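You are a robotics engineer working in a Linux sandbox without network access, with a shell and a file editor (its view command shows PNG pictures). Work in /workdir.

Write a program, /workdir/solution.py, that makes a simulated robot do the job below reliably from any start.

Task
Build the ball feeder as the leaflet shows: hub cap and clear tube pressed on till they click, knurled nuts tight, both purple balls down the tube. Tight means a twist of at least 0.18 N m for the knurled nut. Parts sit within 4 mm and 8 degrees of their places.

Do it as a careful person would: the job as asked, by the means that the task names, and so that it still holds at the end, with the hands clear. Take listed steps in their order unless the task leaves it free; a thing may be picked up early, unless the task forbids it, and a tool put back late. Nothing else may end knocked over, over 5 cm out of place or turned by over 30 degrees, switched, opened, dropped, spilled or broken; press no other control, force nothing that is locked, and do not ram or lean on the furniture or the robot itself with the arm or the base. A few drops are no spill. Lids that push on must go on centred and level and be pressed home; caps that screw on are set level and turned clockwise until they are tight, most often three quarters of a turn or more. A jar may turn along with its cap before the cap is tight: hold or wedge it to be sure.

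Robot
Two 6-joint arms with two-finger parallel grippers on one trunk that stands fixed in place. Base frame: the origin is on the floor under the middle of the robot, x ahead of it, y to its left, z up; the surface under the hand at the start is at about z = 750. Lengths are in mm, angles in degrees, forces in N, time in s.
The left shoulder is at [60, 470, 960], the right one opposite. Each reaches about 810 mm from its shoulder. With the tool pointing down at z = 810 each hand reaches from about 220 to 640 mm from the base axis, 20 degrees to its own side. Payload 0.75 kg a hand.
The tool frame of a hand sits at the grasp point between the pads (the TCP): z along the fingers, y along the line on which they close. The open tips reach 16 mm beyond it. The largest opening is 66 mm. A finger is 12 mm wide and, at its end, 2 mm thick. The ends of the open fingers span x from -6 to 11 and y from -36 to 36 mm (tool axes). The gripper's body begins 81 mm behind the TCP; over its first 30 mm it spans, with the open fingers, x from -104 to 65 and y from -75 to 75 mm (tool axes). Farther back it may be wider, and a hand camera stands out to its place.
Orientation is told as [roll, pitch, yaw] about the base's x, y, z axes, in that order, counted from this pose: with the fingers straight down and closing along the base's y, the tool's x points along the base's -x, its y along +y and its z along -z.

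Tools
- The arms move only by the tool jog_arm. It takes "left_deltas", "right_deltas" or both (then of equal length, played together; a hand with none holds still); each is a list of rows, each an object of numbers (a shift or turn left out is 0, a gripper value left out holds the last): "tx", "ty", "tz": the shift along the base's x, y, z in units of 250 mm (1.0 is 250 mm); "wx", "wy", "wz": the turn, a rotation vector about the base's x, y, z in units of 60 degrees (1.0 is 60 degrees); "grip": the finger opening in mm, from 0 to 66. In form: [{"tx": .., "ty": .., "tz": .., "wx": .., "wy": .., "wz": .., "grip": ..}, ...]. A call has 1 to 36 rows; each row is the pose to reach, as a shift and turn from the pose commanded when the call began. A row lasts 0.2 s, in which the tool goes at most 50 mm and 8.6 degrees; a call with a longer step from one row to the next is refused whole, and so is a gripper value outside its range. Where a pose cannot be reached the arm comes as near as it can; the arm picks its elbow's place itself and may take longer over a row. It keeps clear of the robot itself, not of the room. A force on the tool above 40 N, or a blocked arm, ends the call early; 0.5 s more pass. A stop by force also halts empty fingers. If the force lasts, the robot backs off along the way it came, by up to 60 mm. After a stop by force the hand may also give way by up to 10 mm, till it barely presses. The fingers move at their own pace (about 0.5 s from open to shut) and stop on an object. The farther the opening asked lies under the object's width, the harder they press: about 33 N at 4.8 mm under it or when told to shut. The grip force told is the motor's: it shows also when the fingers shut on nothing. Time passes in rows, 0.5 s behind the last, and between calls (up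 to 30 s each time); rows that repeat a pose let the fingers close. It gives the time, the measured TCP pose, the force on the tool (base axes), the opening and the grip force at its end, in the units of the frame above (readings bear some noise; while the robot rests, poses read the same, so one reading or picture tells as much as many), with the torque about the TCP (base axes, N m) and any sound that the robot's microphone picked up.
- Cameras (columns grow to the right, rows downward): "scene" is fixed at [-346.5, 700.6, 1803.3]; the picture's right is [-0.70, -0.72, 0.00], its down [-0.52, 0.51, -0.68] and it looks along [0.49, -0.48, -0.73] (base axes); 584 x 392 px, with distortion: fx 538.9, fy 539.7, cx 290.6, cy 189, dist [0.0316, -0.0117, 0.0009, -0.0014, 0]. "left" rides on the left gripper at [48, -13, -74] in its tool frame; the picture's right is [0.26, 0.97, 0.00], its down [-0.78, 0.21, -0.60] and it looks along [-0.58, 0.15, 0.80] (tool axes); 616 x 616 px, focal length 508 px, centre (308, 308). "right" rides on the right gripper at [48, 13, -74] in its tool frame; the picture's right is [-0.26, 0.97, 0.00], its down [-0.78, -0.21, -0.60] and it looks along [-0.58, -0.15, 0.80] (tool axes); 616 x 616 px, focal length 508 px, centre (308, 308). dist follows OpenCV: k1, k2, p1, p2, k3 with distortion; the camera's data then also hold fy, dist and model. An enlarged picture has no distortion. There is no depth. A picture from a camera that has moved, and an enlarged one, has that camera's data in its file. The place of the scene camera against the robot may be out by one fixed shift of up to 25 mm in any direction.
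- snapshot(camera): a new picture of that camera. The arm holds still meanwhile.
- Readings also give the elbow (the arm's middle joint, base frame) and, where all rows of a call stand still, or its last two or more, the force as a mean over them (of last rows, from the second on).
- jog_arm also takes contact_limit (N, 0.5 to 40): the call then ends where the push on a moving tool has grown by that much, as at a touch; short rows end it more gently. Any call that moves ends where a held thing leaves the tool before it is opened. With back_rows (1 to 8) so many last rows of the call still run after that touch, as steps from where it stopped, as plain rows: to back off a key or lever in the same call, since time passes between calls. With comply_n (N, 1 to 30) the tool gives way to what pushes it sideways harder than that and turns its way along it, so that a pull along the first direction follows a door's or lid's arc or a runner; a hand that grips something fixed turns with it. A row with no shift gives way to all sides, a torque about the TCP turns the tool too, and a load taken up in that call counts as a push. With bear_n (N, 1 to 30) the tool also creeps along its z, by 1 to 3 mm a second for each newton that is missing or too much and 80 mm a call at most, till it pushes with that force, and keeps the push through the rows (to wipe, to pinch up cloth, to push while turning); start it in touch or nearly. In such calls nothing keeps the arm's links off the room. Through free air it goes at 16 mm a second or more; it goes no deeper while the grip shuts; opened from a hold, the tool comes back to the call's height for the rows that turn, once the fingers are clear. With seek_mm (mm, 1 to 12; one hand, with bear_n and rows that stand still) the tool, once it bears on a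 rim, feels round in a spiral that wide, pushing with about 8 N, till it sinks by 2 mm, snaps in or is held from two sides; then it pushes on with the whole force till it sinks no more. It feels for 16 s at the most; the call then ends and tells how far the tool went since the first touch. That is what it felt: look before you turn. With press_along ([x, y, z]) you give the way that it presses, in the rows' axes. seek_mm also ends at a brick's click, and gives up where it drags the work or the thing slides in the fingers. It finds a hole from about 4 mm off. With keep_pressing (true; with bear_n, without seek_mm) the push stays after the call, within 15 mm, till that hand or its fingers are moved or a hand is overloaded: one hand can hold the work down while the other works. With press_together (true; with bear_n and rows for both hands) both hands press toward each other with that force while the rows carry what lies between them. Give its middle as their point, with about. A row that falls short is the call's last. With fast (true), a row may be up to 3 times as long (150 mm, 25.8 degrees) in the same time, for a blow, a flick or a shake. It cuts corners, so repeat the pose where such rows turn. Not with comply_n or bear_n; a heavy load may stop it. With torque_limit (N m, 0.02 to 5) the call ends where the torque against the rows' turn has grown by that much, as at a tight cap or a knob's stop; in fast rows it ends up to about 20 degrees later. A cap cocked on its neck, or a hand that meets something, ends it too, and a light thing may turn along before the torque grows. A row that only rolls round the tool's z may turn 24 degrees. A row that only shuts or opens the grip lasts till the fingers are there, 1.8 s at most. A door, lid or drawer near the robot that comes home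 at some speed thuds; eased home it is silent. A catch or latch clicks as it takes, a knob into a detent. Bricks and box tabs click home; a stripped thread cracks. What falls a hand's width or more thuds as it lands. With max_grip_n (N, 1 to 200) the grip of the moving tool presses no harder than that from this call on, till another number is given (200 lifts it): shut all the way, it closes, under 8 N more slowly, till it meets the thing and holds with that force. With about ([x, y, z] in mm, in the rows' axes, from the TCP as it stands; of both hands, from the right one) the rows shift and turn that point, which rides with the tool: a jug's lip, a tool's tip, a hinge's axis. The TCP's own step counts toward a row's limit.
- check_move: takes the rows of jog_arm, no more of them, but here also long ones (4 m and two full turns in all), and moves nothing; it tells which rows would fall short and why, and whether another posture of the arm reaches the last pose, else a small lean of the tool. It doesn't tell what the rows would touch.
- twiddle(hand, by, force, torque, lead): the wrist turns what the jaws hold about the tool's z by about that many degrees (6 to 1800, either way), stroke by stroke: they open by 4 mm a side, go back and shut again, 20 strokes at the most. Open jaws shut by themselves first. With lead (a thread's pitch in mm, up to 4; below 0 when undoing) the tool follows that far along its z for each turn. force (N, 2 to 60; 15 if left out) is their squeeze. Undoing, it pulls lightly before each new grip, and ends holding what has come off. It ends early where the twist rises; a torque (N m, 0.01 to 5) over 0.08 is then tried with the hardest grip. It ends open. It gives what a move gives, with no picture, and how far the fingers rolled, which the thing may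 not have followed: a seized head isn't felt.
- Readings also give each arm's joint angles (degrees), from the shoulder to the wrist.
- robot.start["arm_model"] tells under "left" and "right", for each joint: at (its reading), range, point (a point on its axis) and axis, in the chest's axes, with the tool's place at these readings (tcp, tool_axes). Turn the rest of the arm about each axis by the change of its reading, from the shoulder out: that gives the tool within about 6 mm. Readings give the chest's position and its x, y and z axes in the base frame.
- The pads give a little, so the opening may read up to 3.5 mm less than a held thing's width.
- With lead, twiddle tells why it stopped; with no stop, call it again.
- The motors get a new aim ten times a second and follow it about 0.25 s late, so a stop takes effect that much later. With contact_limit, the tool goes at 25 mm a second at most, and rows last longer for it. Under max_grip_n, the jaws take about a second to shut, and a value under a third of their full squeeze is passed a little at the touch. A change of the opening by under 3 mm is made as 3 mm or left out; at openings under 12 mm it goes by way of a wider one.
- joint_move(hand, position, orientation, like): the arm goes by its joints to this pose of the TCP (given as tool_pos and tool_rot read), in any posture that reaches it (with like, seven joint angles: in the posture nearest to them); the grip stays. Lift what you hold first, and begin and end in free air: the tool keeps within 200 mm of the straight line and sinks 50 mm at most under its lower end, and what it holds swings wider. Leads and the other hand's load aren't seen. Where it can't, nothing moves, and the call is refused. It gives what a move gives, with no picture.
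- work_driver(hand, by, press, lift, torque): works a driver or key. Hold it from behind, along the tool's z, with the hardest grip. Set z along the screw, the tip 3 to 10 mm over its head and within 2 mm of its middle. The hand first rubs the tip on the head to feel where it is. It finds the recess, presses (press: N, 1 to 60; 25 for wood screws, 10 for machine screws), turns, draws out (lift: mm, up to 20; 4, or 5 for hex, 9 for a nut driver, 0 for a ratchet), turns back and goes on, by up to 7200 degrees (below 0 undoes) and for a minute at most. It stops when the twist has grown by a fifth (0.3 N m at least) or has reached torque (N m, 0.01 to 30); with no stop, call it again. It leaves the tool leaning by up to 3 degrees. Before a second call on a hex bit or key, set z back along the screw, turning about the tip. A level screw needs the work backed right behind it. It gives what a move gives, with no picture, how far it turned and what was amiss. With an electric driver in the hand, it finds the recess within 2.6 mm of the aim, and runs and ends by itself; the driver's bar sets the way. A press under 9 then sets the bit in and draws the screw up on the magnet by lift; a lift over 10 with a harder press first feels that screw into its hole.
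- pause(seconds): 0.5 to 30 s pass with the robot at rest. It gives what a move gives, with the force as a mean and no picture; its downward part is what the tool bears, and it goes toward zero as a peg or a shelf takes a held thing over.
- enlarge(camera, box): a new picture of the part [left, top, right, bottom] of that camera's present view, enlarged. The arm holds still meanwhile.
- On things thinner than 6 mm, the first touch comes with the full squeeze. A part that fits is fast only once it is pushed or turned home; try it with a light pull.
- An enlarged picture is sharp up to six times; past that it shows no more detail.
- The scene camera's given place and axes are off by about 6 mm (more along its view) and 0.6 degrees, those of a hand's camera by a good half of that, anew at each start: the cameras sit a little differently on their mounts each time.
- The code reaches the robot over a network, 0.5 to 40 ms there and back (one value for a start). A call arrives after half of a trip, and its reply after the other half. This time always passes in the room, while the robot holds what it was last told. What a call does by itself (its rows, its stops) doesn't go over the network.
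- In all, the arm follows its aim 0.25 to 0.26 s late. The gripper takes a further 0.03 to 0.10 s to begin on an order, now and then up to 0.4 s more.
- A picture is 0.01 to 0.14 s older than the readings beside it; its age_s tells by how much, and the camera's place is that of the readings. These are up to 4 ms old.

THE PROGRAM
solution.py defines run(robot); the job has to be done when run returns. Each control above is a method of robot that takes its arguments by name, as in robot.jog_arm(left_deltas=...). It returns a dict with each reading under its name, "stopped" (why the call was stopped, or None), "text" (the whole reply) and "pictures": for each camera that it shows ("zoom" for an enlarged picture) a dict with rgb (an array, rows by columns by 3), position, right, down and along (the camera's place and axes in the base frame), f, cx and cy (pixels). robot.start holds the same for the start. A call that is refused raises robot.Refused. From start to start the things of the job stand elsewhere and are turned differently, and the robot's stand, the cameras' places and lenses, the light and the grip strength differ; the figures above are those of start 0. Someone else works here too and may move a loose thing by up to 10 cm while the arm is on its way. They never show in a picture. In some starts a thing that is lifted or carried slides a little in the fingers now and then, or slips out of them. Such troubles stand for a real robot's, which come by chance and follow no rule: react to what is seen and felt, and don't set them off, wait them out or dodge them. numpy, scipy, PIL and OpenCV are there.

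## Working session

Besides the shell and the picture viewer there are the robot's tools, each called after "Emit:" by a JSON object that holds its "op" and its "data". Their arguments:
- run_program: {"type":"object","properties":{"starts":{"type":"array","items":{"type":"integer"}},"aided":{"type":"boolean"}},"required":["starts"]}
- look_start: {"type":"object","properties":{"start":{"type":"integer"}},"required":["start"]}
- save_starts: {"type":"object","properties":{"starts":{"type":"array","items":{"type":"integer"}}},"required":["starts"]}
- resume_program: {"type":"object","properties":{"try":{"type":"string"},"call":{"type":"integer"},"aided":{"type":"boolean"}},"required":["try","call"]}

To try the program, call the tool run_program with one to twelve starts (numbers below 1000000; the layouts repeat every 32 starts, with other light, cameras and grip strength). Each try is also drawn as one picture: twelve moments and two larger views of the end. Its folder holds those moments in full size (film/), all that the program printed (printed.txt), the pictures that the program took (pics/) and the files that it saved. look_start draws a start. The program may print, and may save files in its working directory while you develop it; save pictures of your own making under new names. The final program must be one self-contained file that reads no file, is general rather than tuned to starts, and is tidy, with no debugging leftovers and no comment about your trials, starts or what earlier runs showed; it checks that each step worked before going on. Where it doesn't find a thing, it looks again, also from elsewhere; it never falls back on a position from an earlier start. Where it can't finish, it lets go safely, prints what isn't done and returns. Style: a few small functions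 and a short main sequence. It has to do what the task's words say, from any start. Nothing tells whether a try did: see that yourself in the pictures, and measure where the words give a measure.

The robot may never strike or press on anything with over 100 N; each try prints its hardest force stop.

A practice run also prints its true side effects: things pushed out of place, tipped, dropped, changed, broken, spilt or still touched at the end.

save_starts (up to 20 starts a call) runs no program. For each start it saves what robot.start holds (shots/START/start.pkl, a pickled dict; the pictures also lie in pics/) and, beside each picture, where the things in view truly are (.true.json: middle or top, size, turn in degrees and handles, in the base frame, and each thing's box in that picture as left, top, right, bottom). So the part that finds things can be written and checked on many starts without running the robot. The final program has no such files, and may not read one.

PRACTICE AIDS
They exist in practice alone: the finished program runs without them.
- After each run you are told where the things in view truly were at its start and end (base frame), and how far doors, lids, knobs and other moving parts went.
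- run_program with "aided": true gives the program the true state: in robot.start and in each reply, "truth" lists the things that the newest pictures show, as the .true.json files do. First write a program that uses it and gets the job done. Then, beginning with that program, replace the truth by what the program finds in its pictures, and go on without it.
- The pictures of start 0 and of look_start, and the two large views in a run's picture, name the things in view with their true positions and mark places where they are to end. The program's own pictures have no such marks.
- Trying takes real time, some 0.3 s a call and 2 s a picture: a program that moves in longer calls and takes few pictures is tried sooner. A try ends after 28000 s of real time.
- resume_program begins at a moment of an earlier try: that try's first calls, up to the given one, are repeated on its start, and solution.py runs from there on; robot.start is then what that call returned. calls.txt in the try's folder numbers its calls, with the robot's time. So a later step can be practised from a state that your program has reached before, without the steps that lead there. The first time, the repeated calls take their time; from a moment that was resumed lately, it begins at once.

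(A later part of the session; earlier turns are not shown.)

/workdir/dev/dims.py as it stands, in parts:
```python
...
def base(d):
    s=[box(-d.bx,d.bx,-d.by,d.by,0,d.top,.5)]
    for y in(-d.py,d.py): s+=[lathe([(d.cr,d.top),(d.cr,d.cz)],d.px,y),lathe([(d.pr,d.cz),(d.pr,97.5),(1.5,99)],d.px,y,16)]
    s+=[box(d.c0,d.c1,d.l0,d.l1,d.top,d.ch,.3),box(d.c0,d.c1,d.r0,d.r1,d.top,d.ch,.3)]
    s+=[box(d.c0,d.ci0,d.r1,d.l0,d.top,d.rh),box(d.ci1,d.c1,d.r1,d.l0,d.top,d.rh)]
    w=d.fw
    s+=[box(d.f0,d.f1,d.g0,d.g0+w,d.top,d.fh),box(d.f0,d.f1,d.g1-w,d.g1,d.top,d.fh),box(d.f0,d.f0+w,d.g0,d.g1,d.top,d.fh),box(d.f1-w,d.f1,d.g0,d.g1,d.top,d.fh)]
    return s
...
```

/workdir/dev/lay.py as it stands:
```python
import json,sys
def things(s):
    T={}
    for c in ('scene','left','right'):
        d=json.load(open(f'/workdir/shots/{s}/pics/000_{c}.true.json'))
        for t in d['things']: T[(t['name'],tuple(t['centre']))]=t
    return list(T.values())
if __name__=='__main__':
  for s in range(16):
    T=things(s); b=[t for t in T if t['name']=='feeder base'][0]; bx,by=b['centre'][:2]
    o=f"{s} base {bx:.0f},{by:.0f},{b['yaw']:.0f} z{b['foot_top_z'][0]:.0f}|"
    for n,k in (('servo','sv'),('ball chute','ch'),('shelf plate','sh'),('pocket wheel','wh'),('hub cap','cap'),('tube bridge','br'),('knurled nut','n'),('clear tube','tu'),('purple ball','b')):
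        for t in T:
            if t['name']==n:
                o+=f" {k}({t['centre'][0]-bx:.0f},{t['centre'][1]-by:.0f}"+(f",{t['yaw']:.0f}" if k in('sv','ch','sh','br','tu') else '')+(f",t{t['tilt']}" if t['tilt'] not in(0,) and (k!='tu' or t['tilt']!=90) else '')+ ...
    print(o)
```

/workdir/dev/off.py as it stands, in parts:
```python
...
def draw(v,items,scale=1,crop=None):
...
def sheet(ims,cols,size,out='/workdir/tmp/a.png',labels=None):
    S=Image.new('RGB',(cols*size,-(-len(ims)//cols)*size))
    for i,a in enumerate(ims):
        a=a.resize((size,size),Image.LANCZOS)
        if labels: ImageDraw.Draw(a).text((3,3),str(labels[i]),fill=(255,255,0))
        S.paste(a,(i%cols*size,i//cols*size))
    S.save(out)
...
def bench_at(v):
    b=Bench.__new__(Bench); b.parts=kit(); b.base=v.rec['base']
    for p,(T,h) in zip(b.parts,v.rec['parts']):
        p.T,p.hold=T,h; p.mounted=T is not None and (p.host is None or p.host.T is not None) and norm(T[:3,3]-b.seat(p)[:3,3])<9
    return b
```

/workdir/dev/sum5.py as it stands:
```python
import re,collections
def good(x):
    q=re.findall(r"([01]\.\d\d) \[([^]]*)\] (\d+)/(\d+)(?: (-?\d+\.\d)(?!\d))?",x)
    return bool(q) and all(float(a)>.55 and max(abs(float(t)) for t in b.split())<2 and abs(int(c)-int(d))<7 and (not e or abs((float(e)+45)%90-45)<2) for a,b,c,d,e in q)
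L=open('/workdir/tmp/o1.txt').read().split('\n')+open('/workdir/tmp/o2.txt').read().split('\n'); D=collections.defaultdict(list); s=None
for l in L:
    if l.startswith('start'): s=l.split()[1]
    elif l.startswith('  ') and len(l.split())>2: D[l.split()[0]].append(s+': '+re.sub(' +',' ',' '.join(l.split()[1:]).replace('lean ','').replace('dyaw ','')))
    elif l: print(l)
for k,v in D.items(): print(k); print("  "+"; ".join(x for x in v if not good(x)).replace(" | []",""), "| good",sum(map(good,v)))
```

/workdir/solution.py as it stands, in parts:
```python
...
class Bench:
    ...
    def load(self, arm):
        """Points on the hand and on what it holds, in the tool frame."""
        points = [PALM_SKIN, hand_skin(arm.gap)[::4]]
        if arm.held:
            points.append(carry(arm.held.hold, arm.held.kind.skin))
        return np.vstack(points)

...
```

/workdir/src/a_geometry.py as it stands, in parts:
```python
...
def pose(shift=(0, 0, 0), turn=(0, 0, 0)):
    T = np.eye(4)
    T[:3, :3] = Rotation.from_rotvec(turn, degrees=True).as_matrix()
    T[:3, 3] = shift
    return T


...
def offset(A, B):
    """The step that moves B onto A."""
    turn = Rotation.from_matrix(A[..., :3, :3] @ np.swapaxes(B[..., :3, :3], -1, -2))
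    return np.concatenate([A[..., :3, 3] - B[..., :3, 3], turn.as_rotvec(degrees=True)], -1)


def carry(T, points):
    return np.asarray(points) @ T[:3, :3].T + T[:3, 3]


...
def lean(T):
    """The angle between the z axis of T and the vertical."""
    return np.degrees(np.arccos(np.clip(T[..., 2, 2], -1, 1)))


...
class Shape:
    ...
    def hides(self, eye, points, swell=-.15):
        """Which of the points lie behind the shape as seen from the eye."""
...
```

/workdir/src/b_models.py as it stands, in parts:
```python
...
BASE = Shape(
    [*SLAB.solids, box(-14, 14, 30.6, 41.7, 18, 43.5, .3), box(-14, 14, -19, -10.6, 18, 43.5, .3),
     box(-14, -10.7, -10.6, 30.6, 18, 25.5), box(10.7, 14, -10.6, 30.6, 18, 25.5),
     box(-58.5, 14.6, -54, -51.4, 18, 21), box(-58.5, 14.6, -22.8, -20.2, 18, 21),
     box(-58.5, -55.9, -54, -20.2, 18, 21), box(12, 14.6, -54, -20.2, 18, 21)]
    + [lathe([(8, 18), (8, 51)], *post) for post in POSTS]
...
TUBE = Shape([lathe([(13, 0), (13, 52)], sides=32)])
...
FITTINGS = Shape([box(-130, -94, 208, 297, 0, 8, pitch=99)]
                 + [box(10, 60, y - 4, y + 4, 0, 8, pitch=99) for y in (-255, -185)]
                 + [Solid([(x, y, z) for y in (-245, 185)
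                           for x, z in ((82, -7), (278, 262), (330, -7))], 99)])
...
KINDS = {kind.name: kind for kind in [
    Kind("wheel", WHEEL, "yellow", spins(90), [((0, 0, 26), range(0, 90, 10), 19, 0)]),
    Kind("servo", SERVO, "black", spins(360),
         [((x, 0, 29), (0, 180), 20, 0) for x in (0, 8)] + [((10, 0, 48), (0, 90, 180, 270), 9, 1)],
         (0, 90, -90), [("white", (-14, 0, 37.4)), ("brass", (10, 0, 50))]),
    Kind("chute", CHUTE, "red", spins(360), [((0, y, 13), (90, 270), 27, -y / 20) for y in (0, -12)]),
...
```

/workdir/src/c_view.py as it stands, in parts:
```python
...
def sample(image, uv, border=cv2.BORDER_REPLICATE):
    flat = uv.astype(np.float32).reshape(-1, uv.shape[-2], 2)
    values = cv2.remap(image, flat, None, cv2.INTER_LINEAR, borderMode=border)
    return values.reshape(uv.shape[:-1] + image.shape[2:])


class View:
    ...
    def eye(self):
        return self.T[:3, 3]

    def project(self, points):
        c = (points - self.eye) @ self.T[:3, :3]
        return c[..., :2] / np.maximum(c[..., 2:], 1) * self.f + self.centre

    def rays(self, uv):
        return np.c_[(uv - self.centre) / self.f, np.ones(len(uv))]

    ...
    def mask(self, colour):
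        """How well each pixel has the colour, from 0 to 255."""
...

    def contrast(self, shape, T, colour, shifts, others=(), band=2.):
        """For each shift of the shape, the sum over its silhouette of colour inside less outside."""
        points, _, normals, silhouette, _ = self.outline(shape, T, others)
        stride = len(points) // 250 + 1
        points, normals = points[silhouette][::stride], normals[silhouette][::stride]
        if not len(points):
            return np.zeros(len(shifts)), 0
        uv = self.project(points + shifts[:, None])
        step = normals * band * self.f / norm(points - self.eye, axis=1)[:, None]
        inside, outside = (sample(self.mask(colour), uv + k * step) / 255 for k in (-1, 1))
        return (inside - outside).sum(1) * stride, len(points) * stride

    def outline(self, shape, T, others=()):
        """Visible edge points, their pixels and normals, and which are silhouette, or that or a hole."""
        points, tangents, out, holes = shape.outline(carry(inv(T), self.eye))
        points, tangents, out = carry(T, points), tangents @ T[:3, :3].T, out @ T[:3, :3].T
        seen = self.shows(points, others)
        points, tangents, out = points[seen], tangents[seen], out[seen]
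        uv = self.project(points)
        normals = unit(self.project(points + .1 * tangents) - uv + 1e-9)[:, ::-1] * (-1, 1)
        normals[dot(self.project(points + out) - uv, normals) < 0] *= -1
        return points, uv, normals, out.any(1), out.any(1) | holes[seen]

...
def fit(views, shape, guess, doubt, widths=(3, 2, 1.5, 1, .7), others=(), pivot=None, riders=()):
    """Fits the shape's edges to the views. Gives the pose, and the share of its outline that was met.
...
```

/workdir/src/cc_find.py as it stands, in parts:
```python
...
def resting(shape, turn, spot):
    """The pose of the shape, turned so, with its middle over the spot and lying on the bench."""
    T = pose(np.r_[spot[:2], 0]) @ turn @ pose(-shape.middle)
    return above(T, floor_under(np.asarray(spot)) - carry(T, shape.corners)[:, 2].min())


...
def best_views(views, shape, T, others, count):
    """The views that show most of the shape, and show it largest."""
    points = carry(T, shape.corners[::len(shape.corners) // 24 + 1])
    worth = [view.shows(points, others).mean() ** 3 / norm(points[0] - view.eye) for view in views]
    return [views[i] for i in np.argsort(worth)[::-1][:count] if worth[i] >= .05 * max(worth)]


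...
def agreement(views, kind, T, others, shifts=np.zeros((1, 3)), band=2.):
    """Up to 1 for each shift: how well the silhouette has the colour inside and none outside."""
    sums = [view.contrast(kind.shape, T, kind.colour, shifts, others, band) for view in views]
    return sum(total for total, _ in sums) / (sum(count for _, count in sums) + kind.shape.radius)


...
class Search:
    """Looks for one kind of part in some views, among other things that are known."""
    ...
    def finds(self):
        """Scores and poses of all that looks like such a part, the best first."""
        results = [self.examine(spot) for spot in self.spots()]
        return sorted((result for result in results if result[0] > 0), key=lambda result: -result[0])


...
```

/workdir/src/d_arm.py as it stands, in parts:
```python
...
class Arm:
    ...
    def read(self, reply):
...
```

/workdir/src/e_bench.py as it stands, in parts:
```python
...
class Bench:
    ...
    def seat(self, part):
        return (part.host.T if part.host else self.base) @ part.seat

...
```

```bash
cd /workdir; grep -l bear_n runs/*/solution.py | head; grep -n "bear_n" runs/00[2-9]_start0/solution.py runs/01[1-3]_start0/solution.py | cut -c1-260; python3 - <<'E'
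import pickle,glob
for f in sorted(glob.glob('/workdir/runs/0*/rec.pkl')):
    try: r=pickle.load(open(f,'rb'))
    except Exception as e: continue
    if not isinstance(r,dict) or 'calls' not in r: continue
    C=r['calls']
    for i,c in enumerate(C):
        try:
            if 'bear_n' in c[2]:
                print(f,c[0],{k:v for k,v in c[2].items() if 'deltas' not in k},[len(v) for k,v in c[2].items() if 'deltas' in k])
        except Exception: pass
E
```

```text
runs/009_start10/solution.py
runs/009_start3/solution.py
runs/009_start6/solution.py
runs/010_start0/solution.py
runs/010_start1/solution.py
runs/010_start10/solution.py
runs/010_start11/solution.py
runs/010_start12/solution.py
runs/010_start14/solution.py
runs/010_start15/solution.py
/workdir/runs/010_start0/rec.pkl 44 {'bear_n': 4, 'press_along': [0, 0, -1], 'keep_pressing': True} [8]
/workdir/runs/010_start0/rec.pkl 46 {'bear_n': 12, 'press_along': [0, 0, -1], 'keep_pressing': True} [15]
/workdir/runs/010_start0/rec.pkl 48 {'bear_n': 25, 'press_along': [0, 0, -1], 'keep_pressing': True} [20]
/workdir/runs/010_start0/rec.pkl 50 {'bear_n': 20, 'press_along': [0, 0, -1]} [8]
/workdir/runs/010_start1/rec.pkl 45 {'bear_n': 4, 'press_along': [0, 0, -1], 'keep_pressing': True} [8]
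/workdir/runs/010_start1/rec.pkl 47 {'bear_n': 12, 'press_along': [0, 0, -1], 'keep_pressing': True} [15]
/workdir/runs/010_start1/rec.pkl 49 {'bear_n': 25, 'press_along': [0, 0, -1], 'keep_pressing': True} [20]
/workdir/runs/010_start1/rec.pkl 51 {'bear_n': 20, 'press_along': [0, 0, -1]} [8]
/workdir/runs/010_start10/rec.pkl 45 {'bear_n': 4, 'press_along': [0, 0, -1], 'keep_pressing': True} [8]
/workdir/runs/010_start10/rec.pkl 47 {'bear_n': 12, 'press_along': [0, 0, -1], 'keep_pressing': True} [15]
/workdir/runs/010_start10/rec.pkl 49 {'bear_n': 25, 'press_along': [0, 0, -1], 'keep_pressing': True} [20]
/workdir/runs/010_start10/rec.pkl 51 {'bear_n': 20, 'press_along': [0, 0, -1]} [8]
/workdir/runs/010_start11/rec.pkl 44 {'bear_n': 4, 'press_along': [0, 0, -1], 'keep_pressing': True} [8]
/workdir/runs/010_start11/rec.pkl 46 {'bear_n': 12, 'press_along': [0, 0, -1], 'keep_pressing': True} [15]
/workdir/runs/010_start11/rec.pkl 48 {'bear_n': 25, 'press_along': [0, 0, -1], 'keep_pressing': True} [20]
/workdir/runs/010_start11/rec.pkl 50 {'bear_n': 20, 'press_along': [0, 0, -1]} [8]
/workdir/runs/010_start12/rec.pkl 44 {'bear_n': 4, 'press_along': [0, 0, -1], 'keep_pressing': True} [8]
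/workdir/runs/010_start12/rec.pkl 46 {'bear_n': 12, 'press_along': [0, 0, -1], 'keep_pressing': True} [15]
/workdir/runs/010_start12/rec.pkl 48 {'bear_n': 25, 'press_along': [0, 0, -1], 'keep_pressing': True} [20]
/workdir/runs/010_start12/rec.pkl 50 {'bear_n': 20, 'press_along': [0, 0, -1]} [8]
/workdir/runs/010_start14/rec.pkl 44 {'bear_n': 4, 'press_along': [0, 0, -1], 'keep_pressing': True} [8]
/workdir/runs/010_start14/rec.pkl 46 {'bear_n': 12, 'press_along': [0, 0, -1], 'keep_pressing': True} [15]
/workdir/runs/010_start14/rec.pkl 48 {'bear_n': 25, 'press_along': [0, 0, -1], 'keep_pressing': True} [20]
/workdir/runs/010_start14/rec.pkl 50 {'bear_n': 20, 'press_along': [0, 0, -1]} [8]
/workdir/runs/010_start15/rec.pkl 45 {'bear_n': 4, 'press_along': [0, 0, -1], 'keep_pressing': True} [8]
/workdir/runs/010_start15/rec.pkl 47 {'bear_n': 12, 'press_along': [0, 0, -1], 'keep_pressing': True} [15]
/workdir/runs/010_start15/rec.pkl 49 {'bear_n': 25, 'press_along': [0, 0, -1], 'keep_pressing': True} [20]
/workdir/runs/010_start15/rec.pkl 51 {'bear_n': 20, 'press_along': [0, 0, -1]} [8]
/workdir/runs/010_start2/rec.pkl 44 {'bear_n': 4, 'press_along': [0, 0, -1], 'keep_pressing': True} [8]
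/workdir/runs/010_start2/rec.pkl 46 {'bear_n': 12, 'press_along': [0, 0, -1], 'keep_pressing': True} [15]
/workdir/runs/010_start2/rec.pkl 48 {'bear_n': 25, 'press_along': [0, 0, -1], 'keep_pressing': True} [20]
/workdir/runs/010_start2/rec.pkl 50 {'bear_n': 20, 'press_along': [0, 0, -1]} [8]
/workdir/runs/010_start4/rec.pkl 44 {'bear_n': 4, 'press_along': [0, 0, -1], 'keep_pressing': True} [8]
/workdir/runs/010_start4/rec.pkl 46 {'bear_n': 12, 'press_along': [0, 0, -1], 'keep_pressing': True} [15]
/workdir/runs/010_start4/rec.pkl 48 {'bear_n': 25, 'press_along': [0, 0, -1], 'keep_pressing': True} [20]
/workdir/runs/010_start4/rec.pkl 50 {'bear_n': 20, 'press_along': [0, 0, -1]} [8]
/workdir/runs/010_start6/rec.pkl 44 {'bear_n': 4, 'press_along': [0, 0, -1], 'keep_pressing': True} [8]
/workdir/runs/010_start6/rec.pkl 46 {'bear_n': 12, 'press_along': [0, 0, -1], 'keep_pressing': True} [15]
/workdir/runs/010_start6/rec.pkl 48 {'bear_n': 25, 'press_along': [0, 0, -1], 'keep_pressing': True} [20]
/workdir/runs/010_start6/rec.pkl 50 {'bear_n': 20, 'press_along': [0, 0, -1]} [8]
/workdir/runs/010_start7/rec.pkl 45 {'bear_n': 4, 'press_along': [0, 0, -1], 'keep_pressing': True} [8]
/workdir/runs/010_start7/rec.pkl 47 {'bear_n': 12, 'press_along': [0, 0, -1], 'keep_pressing': True} [15]
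/workdir/runs/010_start7/rec.pkl 49 {'bear_n': 25, 'press_along': [0, 0, -1], 'keep_pressing': True} [20]
/workdir/runs/010_start7/rec.pkl 51 {'bear_n': 20, 'press_along': [0, 0, -1]} [8]
/workdir/runs/010_start9/rec.pkl 44 {'bear_n': 4, 'press_along': [0, 0, -1], 'keep_pressing': True} [8]
/workdir/runs/010_start9/rec.pkl 46 {'bear_n': 12, 'press_along': [0, 0, -1], 'keep_pressing': True} [15]
/workdir/runs/010_start9/rec.pkl 48 {'bear_n': 25, 'press_along': [0, 0, -1], 'keep_pressing': True} [20]
/workdir/runs/010_start9/rec.pkl 50 {'bear_n': 20, 'press_along': [0, 0, -1]} [8]
```

```bash
cd /workdir; python3 - <<'E'
import pickle,glob,numpy as np
for s in (0,1,4,10):
    C=pickle.load(open('/workdir/runs/010_start%d/rec.pkl'%s,'rb'))['calls']
    for c in C[41:56]:
        side='left' if 'left_deltas' in c[2] else 'right'
        d=c[2].get(side+'_deltas'); r=c[3]
        print(s,c[0],c[1],side,{k:v for k,v in c[2].items() if 'deltas' not in k and k!='press_along'},d and (len(d),round(d[-1].get('tz',0)*250,1)),r.get(side+'_tool_pos'),r.get(side+'_contact_force'),r.get('stopped'),[l[:200] for l in r['text'].split('\n') if not l.startswith(('left','right','chest','time_s','taken','truth'))])
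E
```

```text
0 42 jog_arm left {} (4, 0.5) [345.2, 108.6, 800.1] [0.0, 0.0, 1.7] None []
0 43 snapshot right {'camera': 'left'} None None None None []
0 44 jog_arm left {'bear_n': 4, 'keep_pressing': True} (8, 0.0) [346.1, 107.6, 796.5] [-1.1, 1.3, 5.4] None []
0 45 snapshot right {'camera': 'left'} None None None None []
0 46 jog_arm left {'bear_n': 12, 'keep_pressing': True} (15, 0.0) [347.5, 106.3, 796.3] [-2.8, 5.3, 13.2] None []
0 47 snapshot right {'camera': 'left'} None None None None []
0 48 jog_arm left {'bear_n': 25, 'keep_pressing': True} (20, 0.0) [351.6, 102.8, 796.6] [-8.9, 10.6, 27.7] None []
0 49 snapshot right {'camera': 'left'} None None None None []
0 50 jog_arm left {'bear_n': 20} (8, 0.0) [351.1, 102.4, 796.6] [-3.3, 6.3, 18.3] None []
0 51 jog_arm left {} (3, 37.8) [339.7, 110.9, 809.9] [2.0, -2.5, -3.5] None []
0 52 jog_arm left {} (3, 16.7) [345.2, 106.5, 823.4] [0.1, -0.6, -2.9] None []
0 53 jog_arm left {} (3, -28.1) [356.6, 102.6, 805.6] [-1.2, 1.9, 1.9] None []
0 54 jog_arm left {} (3, 6.0) [374.3, 92.8, 809.4] [-11.1, 9.6, 6.8] None []
0 55 jog_arm left {} (5, 89.9) [371.7, 98.7, 888.4] [0.0, -0.1, -3.0] None []
0 56 snapshot right {'camera': 'left'} None None None None []
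1 42 jog_arm right {} (4, -0.7) [403.7, -61.9, 794.4] [-0.5, -0.9, 1.4] None []
1 43 jog_arm right {} (4, 2.0) [406.7, -57.4, 797.6] [0.9, 0.6, 1.6] None []
1 44 snapshot right {'camera': 'right'} None None None None []
1 45 jog_arm right {'bear_n': 4, 'keep_pressing': True} (8, 0.0) [407.6, -56.8, 791.5] [-2.3, -1.3, 6.0] None []
1 46 snapshot right {'camera': 'right'} None None None None []
1 47 jog_arm right {'bear_n': 12, 'keep_pressing': True} (15, 0.0) [408.7, -55.7, 791.3] [-4.3, -3.9, 12.1] None []
1 48 snapshot right {'camera': 'right'} None None None None []
1 49 jog_arm right {'bear_n': 25, 'keep_pressing': True} (20, 0.0) [413.8, -50.2, 791.2] [-8.7, -10.2, 28.2] None []
1 50 snapshot right {'camera': 'right'} None None None None []
1 51 jog_arm right {'bear_n': 20} (8, 0.0) [413.7, -50.1, 791.3] [-4.2, -4.5, 18.8] None []
1 52 jog_arm right {} (3, 37.7) [397.0, -68.5, 794.4] [2.2, 1.8, -3.1] None []
1 53 jog_arm right {} (3, 28.7) [405.5, -58.9, 819.7] [0.8, 0.3, -1.7] None []
1 54 jog_arm right {} (3, -31.2) [419.0, -68.7, 805.5] [0.4, 0.7, 1.8] None []
1 55 jog_arm right {} (3, 1.6) [428.0, -64.3, 804.2] [-14.3, -11.5, 9.1] None []
1 56 jog_arm right {} (5, 91.0) [428.4, -67.9, 879.8] [-0.6, 0.3, -1.8] None []
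4 42 jog_arm left {} (4, 0.4) [393.4, 108.7, 799.6] [0.8, -1.4, 1.8] None []
4 43 snapshot right {'camera': 'left'} None None None None []
4 44 jog_arm left {'bear_n': 4, 'keep_pressing': True} (8, 0.0) [394.5, 107.4, 790.9] [-2.3, 1.3, 9.3] None []
4 45 snapshot right {'camera': 'left'} None None None None []
4 46 jog_arm left {'bear_n': 12, 'keep_pressing': True} (15, 0.0) [395.1, 106.3, 790.9] [-3.2, 3.4, 13.6] None []
4 47 snapshot right {'camera': 'left'} None None None None []
4 48 jog_arm left {'bear_n': 25, 'keep_pressing': True} (20, 0.0) [398.4, 103.0, 790.6] [-9.6, 10.4, 27.7] None []
4 49 snapshot right {'camera': 'left'} None None None None []
4 50 jog_arm left {'bear_n': 20} (8, 0.0) [398.4, 103.0, 790.7] [-6.3, 5.0, 21.7] None []
4 51 jog_arm left {} (4, 44.1) [387.7, 115.2, 800.8] [-0.4, -0.7, -2.8] None []
4 52 jog_arm left {} (3, 21.4) [394.5, 108.2, 821.7] [-0.6, -0.4, -2.0] None []
4 53 jog_arm left {} (3, -29.7) [403.9, 102.8, 806.1] [-2.8, 2.4, 1.5] None []
4 54 jog_arm left {} (3, 2.9) [421.2, 93.2, 807.2] [-14.6, 11.8, 9.3] None []
4 55 jog_arm left {} (5, 89.7) [422.9, 102.9, 881.7] [0.8, 0.3, -2.3] None []
4 56 snapshot right {'camera': 'left'} None None None None []
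10 42 jog_arm right {} (4, 2.7) [493.8, -41.8, 800.7] [0.3, 0.4, 2.5] None []
10 43 jog_arm right {} (4, -1.5) [491.0, -46.3, 796.2] [0.3, -0.4, 0.2] None []
10 44 snapshot right {'camera': 'right'} None None None None []
10 45 jog_arm right {'bear_n': 4, 'keep_pressing': True} (8, 0.0) [492.5, -44.7, 791.0] [-0.9, 0.0, 5.7] None []
10 46 snapshot right {'camera': 'right'} None None None None []
10 47 jog_arm right {'bear_n': 12, 'keep_pressing': True} (15, 0.0) [494.4, -42.6, 791.0] [-5.9, -6.7, 14.3] None []
10 48 snapshot right {'camera': 'right'} None None None None []
10 49 jog_arm right {'bear_n': 25, 'keep_pressing': True} (20, 0.0) [500.0, -36.4, 790.9] [-9.9, -11.3, 27.2] None []
10 50 snapshot right {'camera': 'right'} None None None None []
10 51 jog_arm right {'bear_n': 20} (8, 0.0) [499.9, -36.4, 791.0] [-1.9, -2.2, 16.2] None []
10 52 jog_arm right {} (4, 43.5) [483.3, -53.1, 793.0] [3.6, 3.9, -2.8] None []
10 53 jog_arm right {} (3, 31.9) [493.0, -43.5, 819.4] [-0.2, 0.6, -2.0] None []
10 54 jog_arm right {} (3, -30.6) [506.9, -54.9, 810.6] [-0.8, -0.8, 1.7] None []
10 55 jog_arm right {} (3, -1.4) [518.7, -46.6, 806.1] [-10.7, -7.3, 5.2] None []
10 56 jog_arm right {} (5, 92.8) [516.3, -56.0, 881.5] [-0.3, 0.0, -1.2] None []
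```

```bash
cd /workdir; export OMP_NUM_THREADS=1; cp -r src src_ctx4
python3 - <<'E'
import re
p='/workdir/src/c_view.py'; s=open(p).read()
old=s[s.index('    def contrast(self'):s.index('    def outline(self')]
new='''    def contrast(self, shape, T, colour, shifts, others=(), band=2.):
        """For each shift of the shape, the sum round its silhouette of colour inside less outside."""
        points, uv, normals, silhouette, _ = self.outline(shape, T, others)
        stride = len(points) // 250 + 1
        points, uv, normals = (x[silhouette][::stride] for x in (points, uv, normals))
        mm = normals * self.f / norm(points - self.eye, axis=1)[:, None]
        back = inv(T) @ self.T
        outer = ~shape.hides(back[:3, 3], carry(back, 999 * self.rays(uv + mm)))
        if not outer.any():
            return np.zeros(len(shifts)), 0
        uv = self.project(points[outer] + shifts[:, None])
        inside, outside = (sample(self.mask(colour), uv + k * band * mm[outer]) / 255 for k in (-1, 1))
        return (inside - outside).sum(1) * stride, outer.sum() * stride

'''
open(p,'w').write(s.replace(old,new))
E
(python3 dev/t5.py 0 1 2 4 6 7 > tmp/o1.txt 2>&1 &  python3 dev/t5.py 9 10 11 12 14 15 > tmp/o2.txt 2>&1; wait); python3 dev/sum5.py; grep -h "servo\|tube" tmp/o1.txt tmp/o2.txt | cut -c1-150
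```

```text
wheel
  0: 2.1s 0.83 [-0.2 0.4 -0.1] 0/0 -2.7; 4: 2.2s 0.62 [-0.4 -0.2 1.2] 3/7 107.2; 15: 3.9s 0.79 [-0.2 0.2 0.6] 1/0 177.2 | [0.12] | good 9
servo
   | good 12
chute
   | good 12
shelf
  15: 1.6s 0.76 [ 0.2 -4.5 -0.1] 2/0 180.7 | [0.08] | good 11
bridge
  4: 0.3s 0.75 [-0.5 -0.2 3.5] 3/0 179.7 | good 11
cap
   | good 12
nut
  10: 0.3s 0.78 [ 0.2 -0.2 0.7] 3/0 0.18 [162.9 29.6 -3.6] 1/0; 12: 0.2s 0.86 [ 0. -1.2 -4.7] 5/0 0.78 [-0. 0.3 -0.3] 4/0; 14: 0.4s 0.89 [ 0.1 -0.3 -2.1] 2/0 0.86 [ 0.2 -0.3 -1.4] 2/0 | [0.12] | good 9
ball
  2: 0.3s 0.96 [0.1 0.1 0.2] 2/0 0.92 [-59.1 327.5 0.4] 2/0; 10: 0.3s 0.88 [-0.3 -0.3 2.5] 2/0 0.84 [ 0. -0. 0.4] 1/0; 14: 0.3s 0.96 [ 0. -0.1 0.4] 2/0 0.85 [-0.1 0.3 3.7] 2/0; 15: 0.3s 0.90 [-0.4 -0.6 2.4] 4/0 | good 8
tube
  1: 2.1s 0.40 [ 272.2 -191.6 -13.1] 90/90 | [0.39, 0.31]; 11: 2.4s 0.85 [ 0.1 -0.4 -2. ] 92/90 | [0.67, 0.6, 0.37] | good 10
  servo  4.0s  0.84 [ 0.3  0.4 -0.6] lean 1/0 dyaw 0.3 | [0.18, 0.11]
  tube   2.5s  0.83 [ 0.4  0.3 -1.4] lean 91/90 | [0.65, 0.59, 0.43]
  servo  7.7s  0.84 [ 0.2  0.3 -0.4] lean 0/0 dyaw 0.2 | [0.19, 0.09, 0.08]
  tube   2.1s  0.40 [ 272.2 -191.6  -13.1] lean 90/90 | [0.39, 0.31]
  servo  4.3s  0.90 [ 0.2  0.7 -0.4] lean 0/0 dyaw 0.1 | [0.18]
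  tube   1.9s  0.84 [ 0.3 -0.  -0.9] lean 91/90 | [0.5, 0.47, 0.35]
  servo  2.3s  0.94 [ 0.2  0.3 -0. ] lean 0/0 dyaw -0.0 | [0.14]
  tube   3.1s  0.84 [ 0.2  0.3 -0.7] lean 89/90 | [0.53, 0.42, 0.39]
  servo  5.2s  0.92 [-0.2  0.3  0.1] lean 0/0 dyaw -0.2 | [0.19]
  tube   3.4s  0.84 [ 0.1  0.1 -1.3] lean 89/90 | [0.41, 0.41]
  servo  2.5s  0.84 [ 0.1  0.1 -0.2] lean 0/0 dyaw -0.2 | []
  tube   3.3s  0.86 [ 0.2  0.  -0.9] lean 89/90 | [0.58, 0.56, 0.37]
  servo  4.4s  0.86 [ 0.   0.4 -0.7] lean 0/0 dyaw -0.3 | [0.19]
  tube   3.1s  0.77 [-0.3  0.6 -0.5] lean 90/90 | [0.63, 0.59, 0.5]
  servo  4.3s  0.92 [ 0.3  0.2 -0.5] lean 0/0 dyaw -0.7 | [0.21]
  tube   3.0s  0.78 [-0.4  0.1 -0.7] lean 91/90 | [0.31]
  servo  3.3s  0.92 [ 0.2  0.4 -0.4] lean 0/0 dyaw -0.0 | [0.2]
  tube   2.4s  0.85 [ 0.1 -0.4 -2. ] lean 92/90 | [0.67, 0.6, 0.37]
  servo  4.9s  0.64 [ 0.5  1.  -0.9] lean 90/90 dyaw -0.3 | [0.18]
  tube   2.8s  0.85 [ 0.3  0.2 -1.3] lean 91/90 | [0.7, 0.59, 0.58]
  servo  8.7s  0.92 [ 0.4  0.2 -0.3] lean 0/0 dyaw 0.7 | [0.19, 0.08, 0.07]
  tube   3.1s  0.77 [ 1.   0.4 -1.1] lean 90/89 | [0.6, 0.58, 0.43]
  servo  10.4s  0.75 [-0.   0.2 -0.2] lean 0/0 dyaw 0.3 | [0.2, 0.12, 0.11]
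  tube   3.1s  0.81 [-0.1 -0.3 -0.6] lean 90/90 | [0.56, 0.52, 0.45]
```

```bash
cd /workdir; export OMP_NUM_THREADS=1; cat > dev/t14.py <<'E'
exec(open('/workdir/dev/off.py').read())
import lay
ims=[];labs=[]
for s in map(int,sys.argv[1:]):
    rec,V=load(10,s,lambda k,r:k<16); kind=KINDS['tube']; TT=lay.things(s); b=[t for t in TT if t['name']=='feeder base'][0]['centre']
    others=[(BASE,np.eye(4)),(FITTINGS,np.eye(4))]
    tr=np.array([t['centre'] for t in TT if t['name']=='clear tube'][0])-(b[0],b[1],757)
    F=Search(V,kind,others).finds()[:3]
    if s==1: F=[(0,resting(TUBE,pose(turn=(90,0,0)),tr))]+F[:2]
    for q,T in F:
        m=carry(T,kind.shape.middle); W=best_views(V,kind.shape,T,others,4)
        print(s,'%.2f'%q,m.round(1),'lean %.0f'%lean(T),'met %.2f'%fit(W,TUBE,T,[.1]*6,(.7,),others)[1],'agr',np.round([agreement([v],kind,T,others)[0] for v in W],2),'true',tr)
        ims.append(draw(W[0],[(kind.shape,T)],2,(m,75))); labs.append('%d %.2f'%(s,q))
sheet(ims,6,220,labels=labs)
E
python3 dev/t14.py 0 1 9 11 12 14
```

```text
0 0.83 [-68.6 140.3  11.6] lean 91 met 0.77 agr [0.77 0.68 0.69 0.77] true [-69. 140.  13.]
0 0.65 [-199.4  206.7   16.2] lean 92 met 0.78 agr [0.54] true [-69. 140.  13.]
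0 0.59 [-199.9 -207.2   12.8] lean 90 met 0.72 agr [0.48] true [-69. 140.  13.]
1 0.00 [-166. -197.   13.] lean 90 met 0.28 agr [-0.] true [-166. -197.   13.]
1 0.40 [ 106.2 -388.6   -0.1] lean 90 met 0.49 agr [0.26 0.31 0.3 ] true [-166. -197.   13.]
1 0.39 [-174.6 -193.6    9.9] lean 91 met 0.50 agr [0.31] true [-166. -197.   13.]
9 0.77 [-114.3  194.6   12.5] lean 90 met 0.86 agr [0.63 0.52 0.41 0.59] true [-114.  194.   13.]
9 0.63 [-199.1  205.    18.5] lean 90 met 0.79 agr [0.49] true [-114.  194.   13.]
9 0.59 [-199.8 -192.7   12.8] lean 89 met 0.68 agr [0.49] true [-114.  194.   13.]
11 0.85 [-159.9 -325.4   11. ] lean 92 met 0.95 agr [0.74 0.62] true [-160. -325.   13.]
11 0.67 [-199.8  220.6   13.9] lean 91 met 0.77 agr [0.56] true [-160. -325.   13.]
11 0.60 [-201.   402.1    8.2] lean 92 met 0.68 agr [0.51] true [-160. -325.   13.]
12 0.85 [-92.7  68.2  11.7] lean 91 met 0.83 agr [0.74 0.76 0.75 0.73] true [-93.  68.  13.]
12 0.70 [-199.5  237.4   15.8] lean 94 met 0.81 agr [0.6] true [-93.  68.  13.]
12 0.59 [-199.2 -186.    15. ] lean 90 met 0.72 agr [0.49] true [-93.  68.  13.]
14 0.60 [-199.2 -194.8   16.2] lean 90 met 0.71 agr [0.49] true [  26. -327.   13.]
14 0.59 [-199.5 -180.4   14.7] lean 87 met 0.71 agr [0.48] true [  26. -327.   13.]
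14 0.58 [-199.8  212.3   15.5] lean 92 met 0.66 agr [0.49] true [  26. -327.   13.]
```

View /workdir/tmp/a.png

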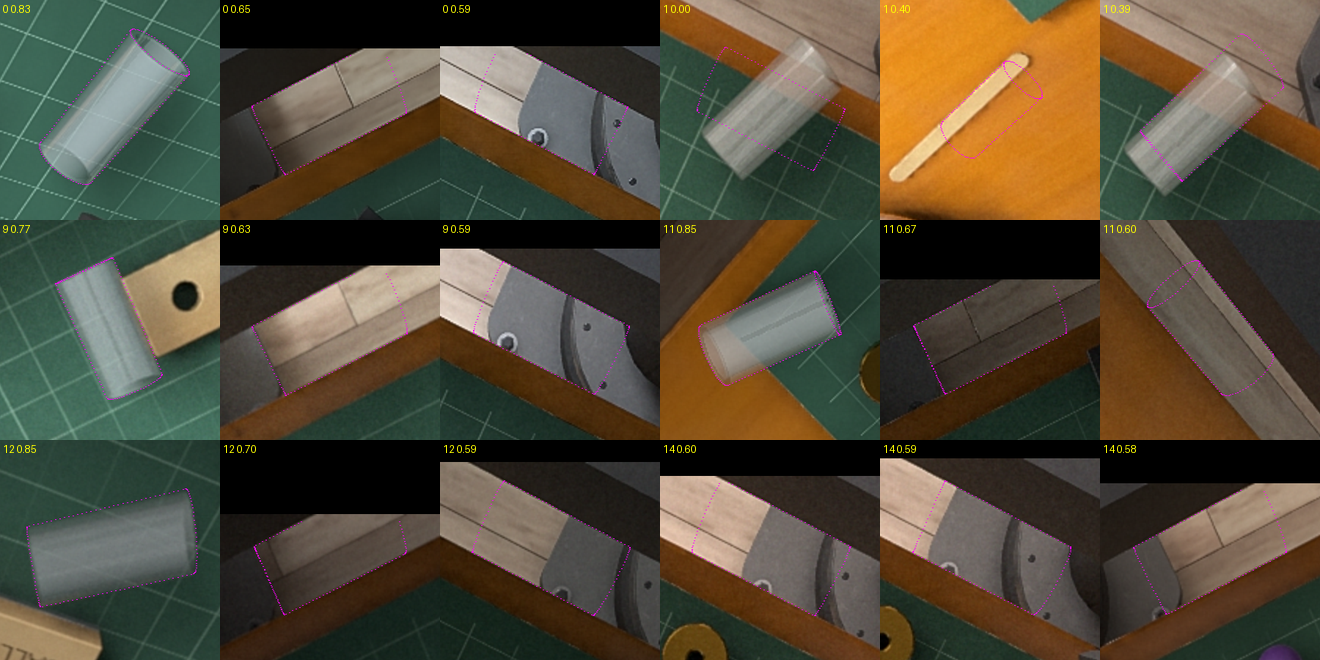

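```bash
cd /workdir; export OMP_NUM_THREADS=1; cat > dev/t15.py <<'E'
exec(open('/workdir/dev/off.py').read())
def say(*a): pass
for run,s in ((14,0),(13,3),(13,0),(16,0)):
    try: rec,V=load(run,s,lambda k,r:r.get('held') is not None and r['n']<(290 if run!=16 else 999))
    except Exception as e: print(run,s,e); continue
    for v in V:
        b=bench_at(v); p=b.parts[v.rec['held']]; hid=[(p.kind.shape,v.rec['tool']@p.hold)]
        mounted=[q for q in b.parts if q.mounted]; riders=[(q.kind.shape,inv(b.base)@q.T) for q in mounted if q.name!='tube']; others=b.things(mounted)[1:]+hid
        o='%d/%d %d %-6s h %.0f'%(run,s,v.rec['n'],p.name,hid[0][1][2,3]-b.seat(p)[2,3])
        n=sum(len(v.outline(sh,T,others)[0]) for sh,T in [(BASE,b.base)]+[(sh,b.base@U) for sh,U in riders])
        for d in ((0,0,0),(2,-1.5,1),(6,5,3)):
            T,met=fit([v],BASE,pose((d[0],d[1],0),(0,0,d[2]))@b.base,(3,3,.01,.01,.01,2),(3,2,1.5,1,.7,.5),others,riders=riders)
            o+=' | %s met %.2f'%(offset(T@inv(b.base)@b.seat(p),b.seat(p))[[0,1,5]],met)
        print(o,n)
E
python3 dev/t15.py
```

```text
14/0 72 servo  h 48 | [-0.19  0.09 -0.01] met 0.86 | [ 0.87 -0.55  2.1 ] met 0.47 | [5.04 4.89 2.55] met 0.27 350
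14/0 74 servo  h 37 | [-0.22  0.12 -0.15] met 0.86 | [ 0.48 -0.31  2.27] met 0.49 | [5.84 4.35 1.63] met 0.31 334
14/0 100 chute  h 41 | [0.14 0.09 0.01] met 0.95 | [ 2.5  -1.72  1.84] met 0.37 | [7.42 3.72 2.27] met 0.29 334
14/0 102 chute  h 7 | [-0.02  0.09 -0.11] met 0.93 | [-0.39 -0.79 -2.39] met 0.52 | [8.51 2.75 5.52] met 0.29 158
14/0 134 shelf  h 74 | [ 0.07  0.03 -0.  ] met 0.83 | [0.71 1.62 2.87] met 0.38 | [6.99 5.67 2.11] met 0.36 441
14/0 136 shelf  h 61 | [0.1  0.32 0.09] met 0.78 | [ 2.08 -0.63  1.24] met 0.40 | [7.26 4.85 1.46] met 0.35 511
14/0 165 wheel  h 62 | [ 0.   -0.12 -0.03] met 0.97 | [ 1.   -0.52  0.82] met 0.68 | [6.06 4.52 3.66] met 0.27 155
14/0 167 wheel  h 44 | [ 0.12 -0.22  0.04] met 0.95 | [ 1.78 -0.75  1.34] met 0.66 | [5.85 5.07 3.23] met 0.26 249
14/0 205 cap    h 42 | [ 0.03 -0.2  -0.03] met 0.90 | [ 0.19 -0.42  0.15] met 0.68 | [6.3  4.86 3.11] met 0.24 1714
14/0 207 cap    h 21 | [ 0.16 -0.14 -0.02] met 0.92 | [ 0.18 -0.18 -0.01] met 0.92 | [6.47 4.91 2.69] met 0.25 1592
14/0 240 bridge h 66 | [-0.29 -0.3  -0.09] met 0.86 | [ 0.95 -0.21  1.32] met 0.31 | [5.52 7.   3.16] met 0.22 665
14/0 242 bridge h 48 | [-0.14 -0.34 -0.06] met 0.82 | [0.85 0.44 2.04] met 0.37 | [5.73 6.5  2.71] met 0.24 774
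14/0 274 nut    h 49 | [ 0.15 -0.12 -0.01] met 0.88 | [ 0.19 -0.57  0.35] met 0.59 | [2.12 6.4  3.58] met 0.18 2115
14/0 276 nut    h 18 | [-0.09 -0.38 -0.03] met 0.89 | [ 0.   -0.43  0.98] met 0.50 | [2.58 6.36 3.26] met 0.24 2176
16/0 388 nut    h 34 | [-0.09  0.14 -0.25] met 0.37 | [ 4.22 -0.33  1.66] met 0.56 | [9.24 6.33 2.96] met 0.37 2043
16/0 390 nut    h 20 | [0.01 0.4  0.01] met 0.35 | [ 4.33 -0.06  1.75] met 0.59 | [8.44 6.17 2.58] met 0.41 1863
```

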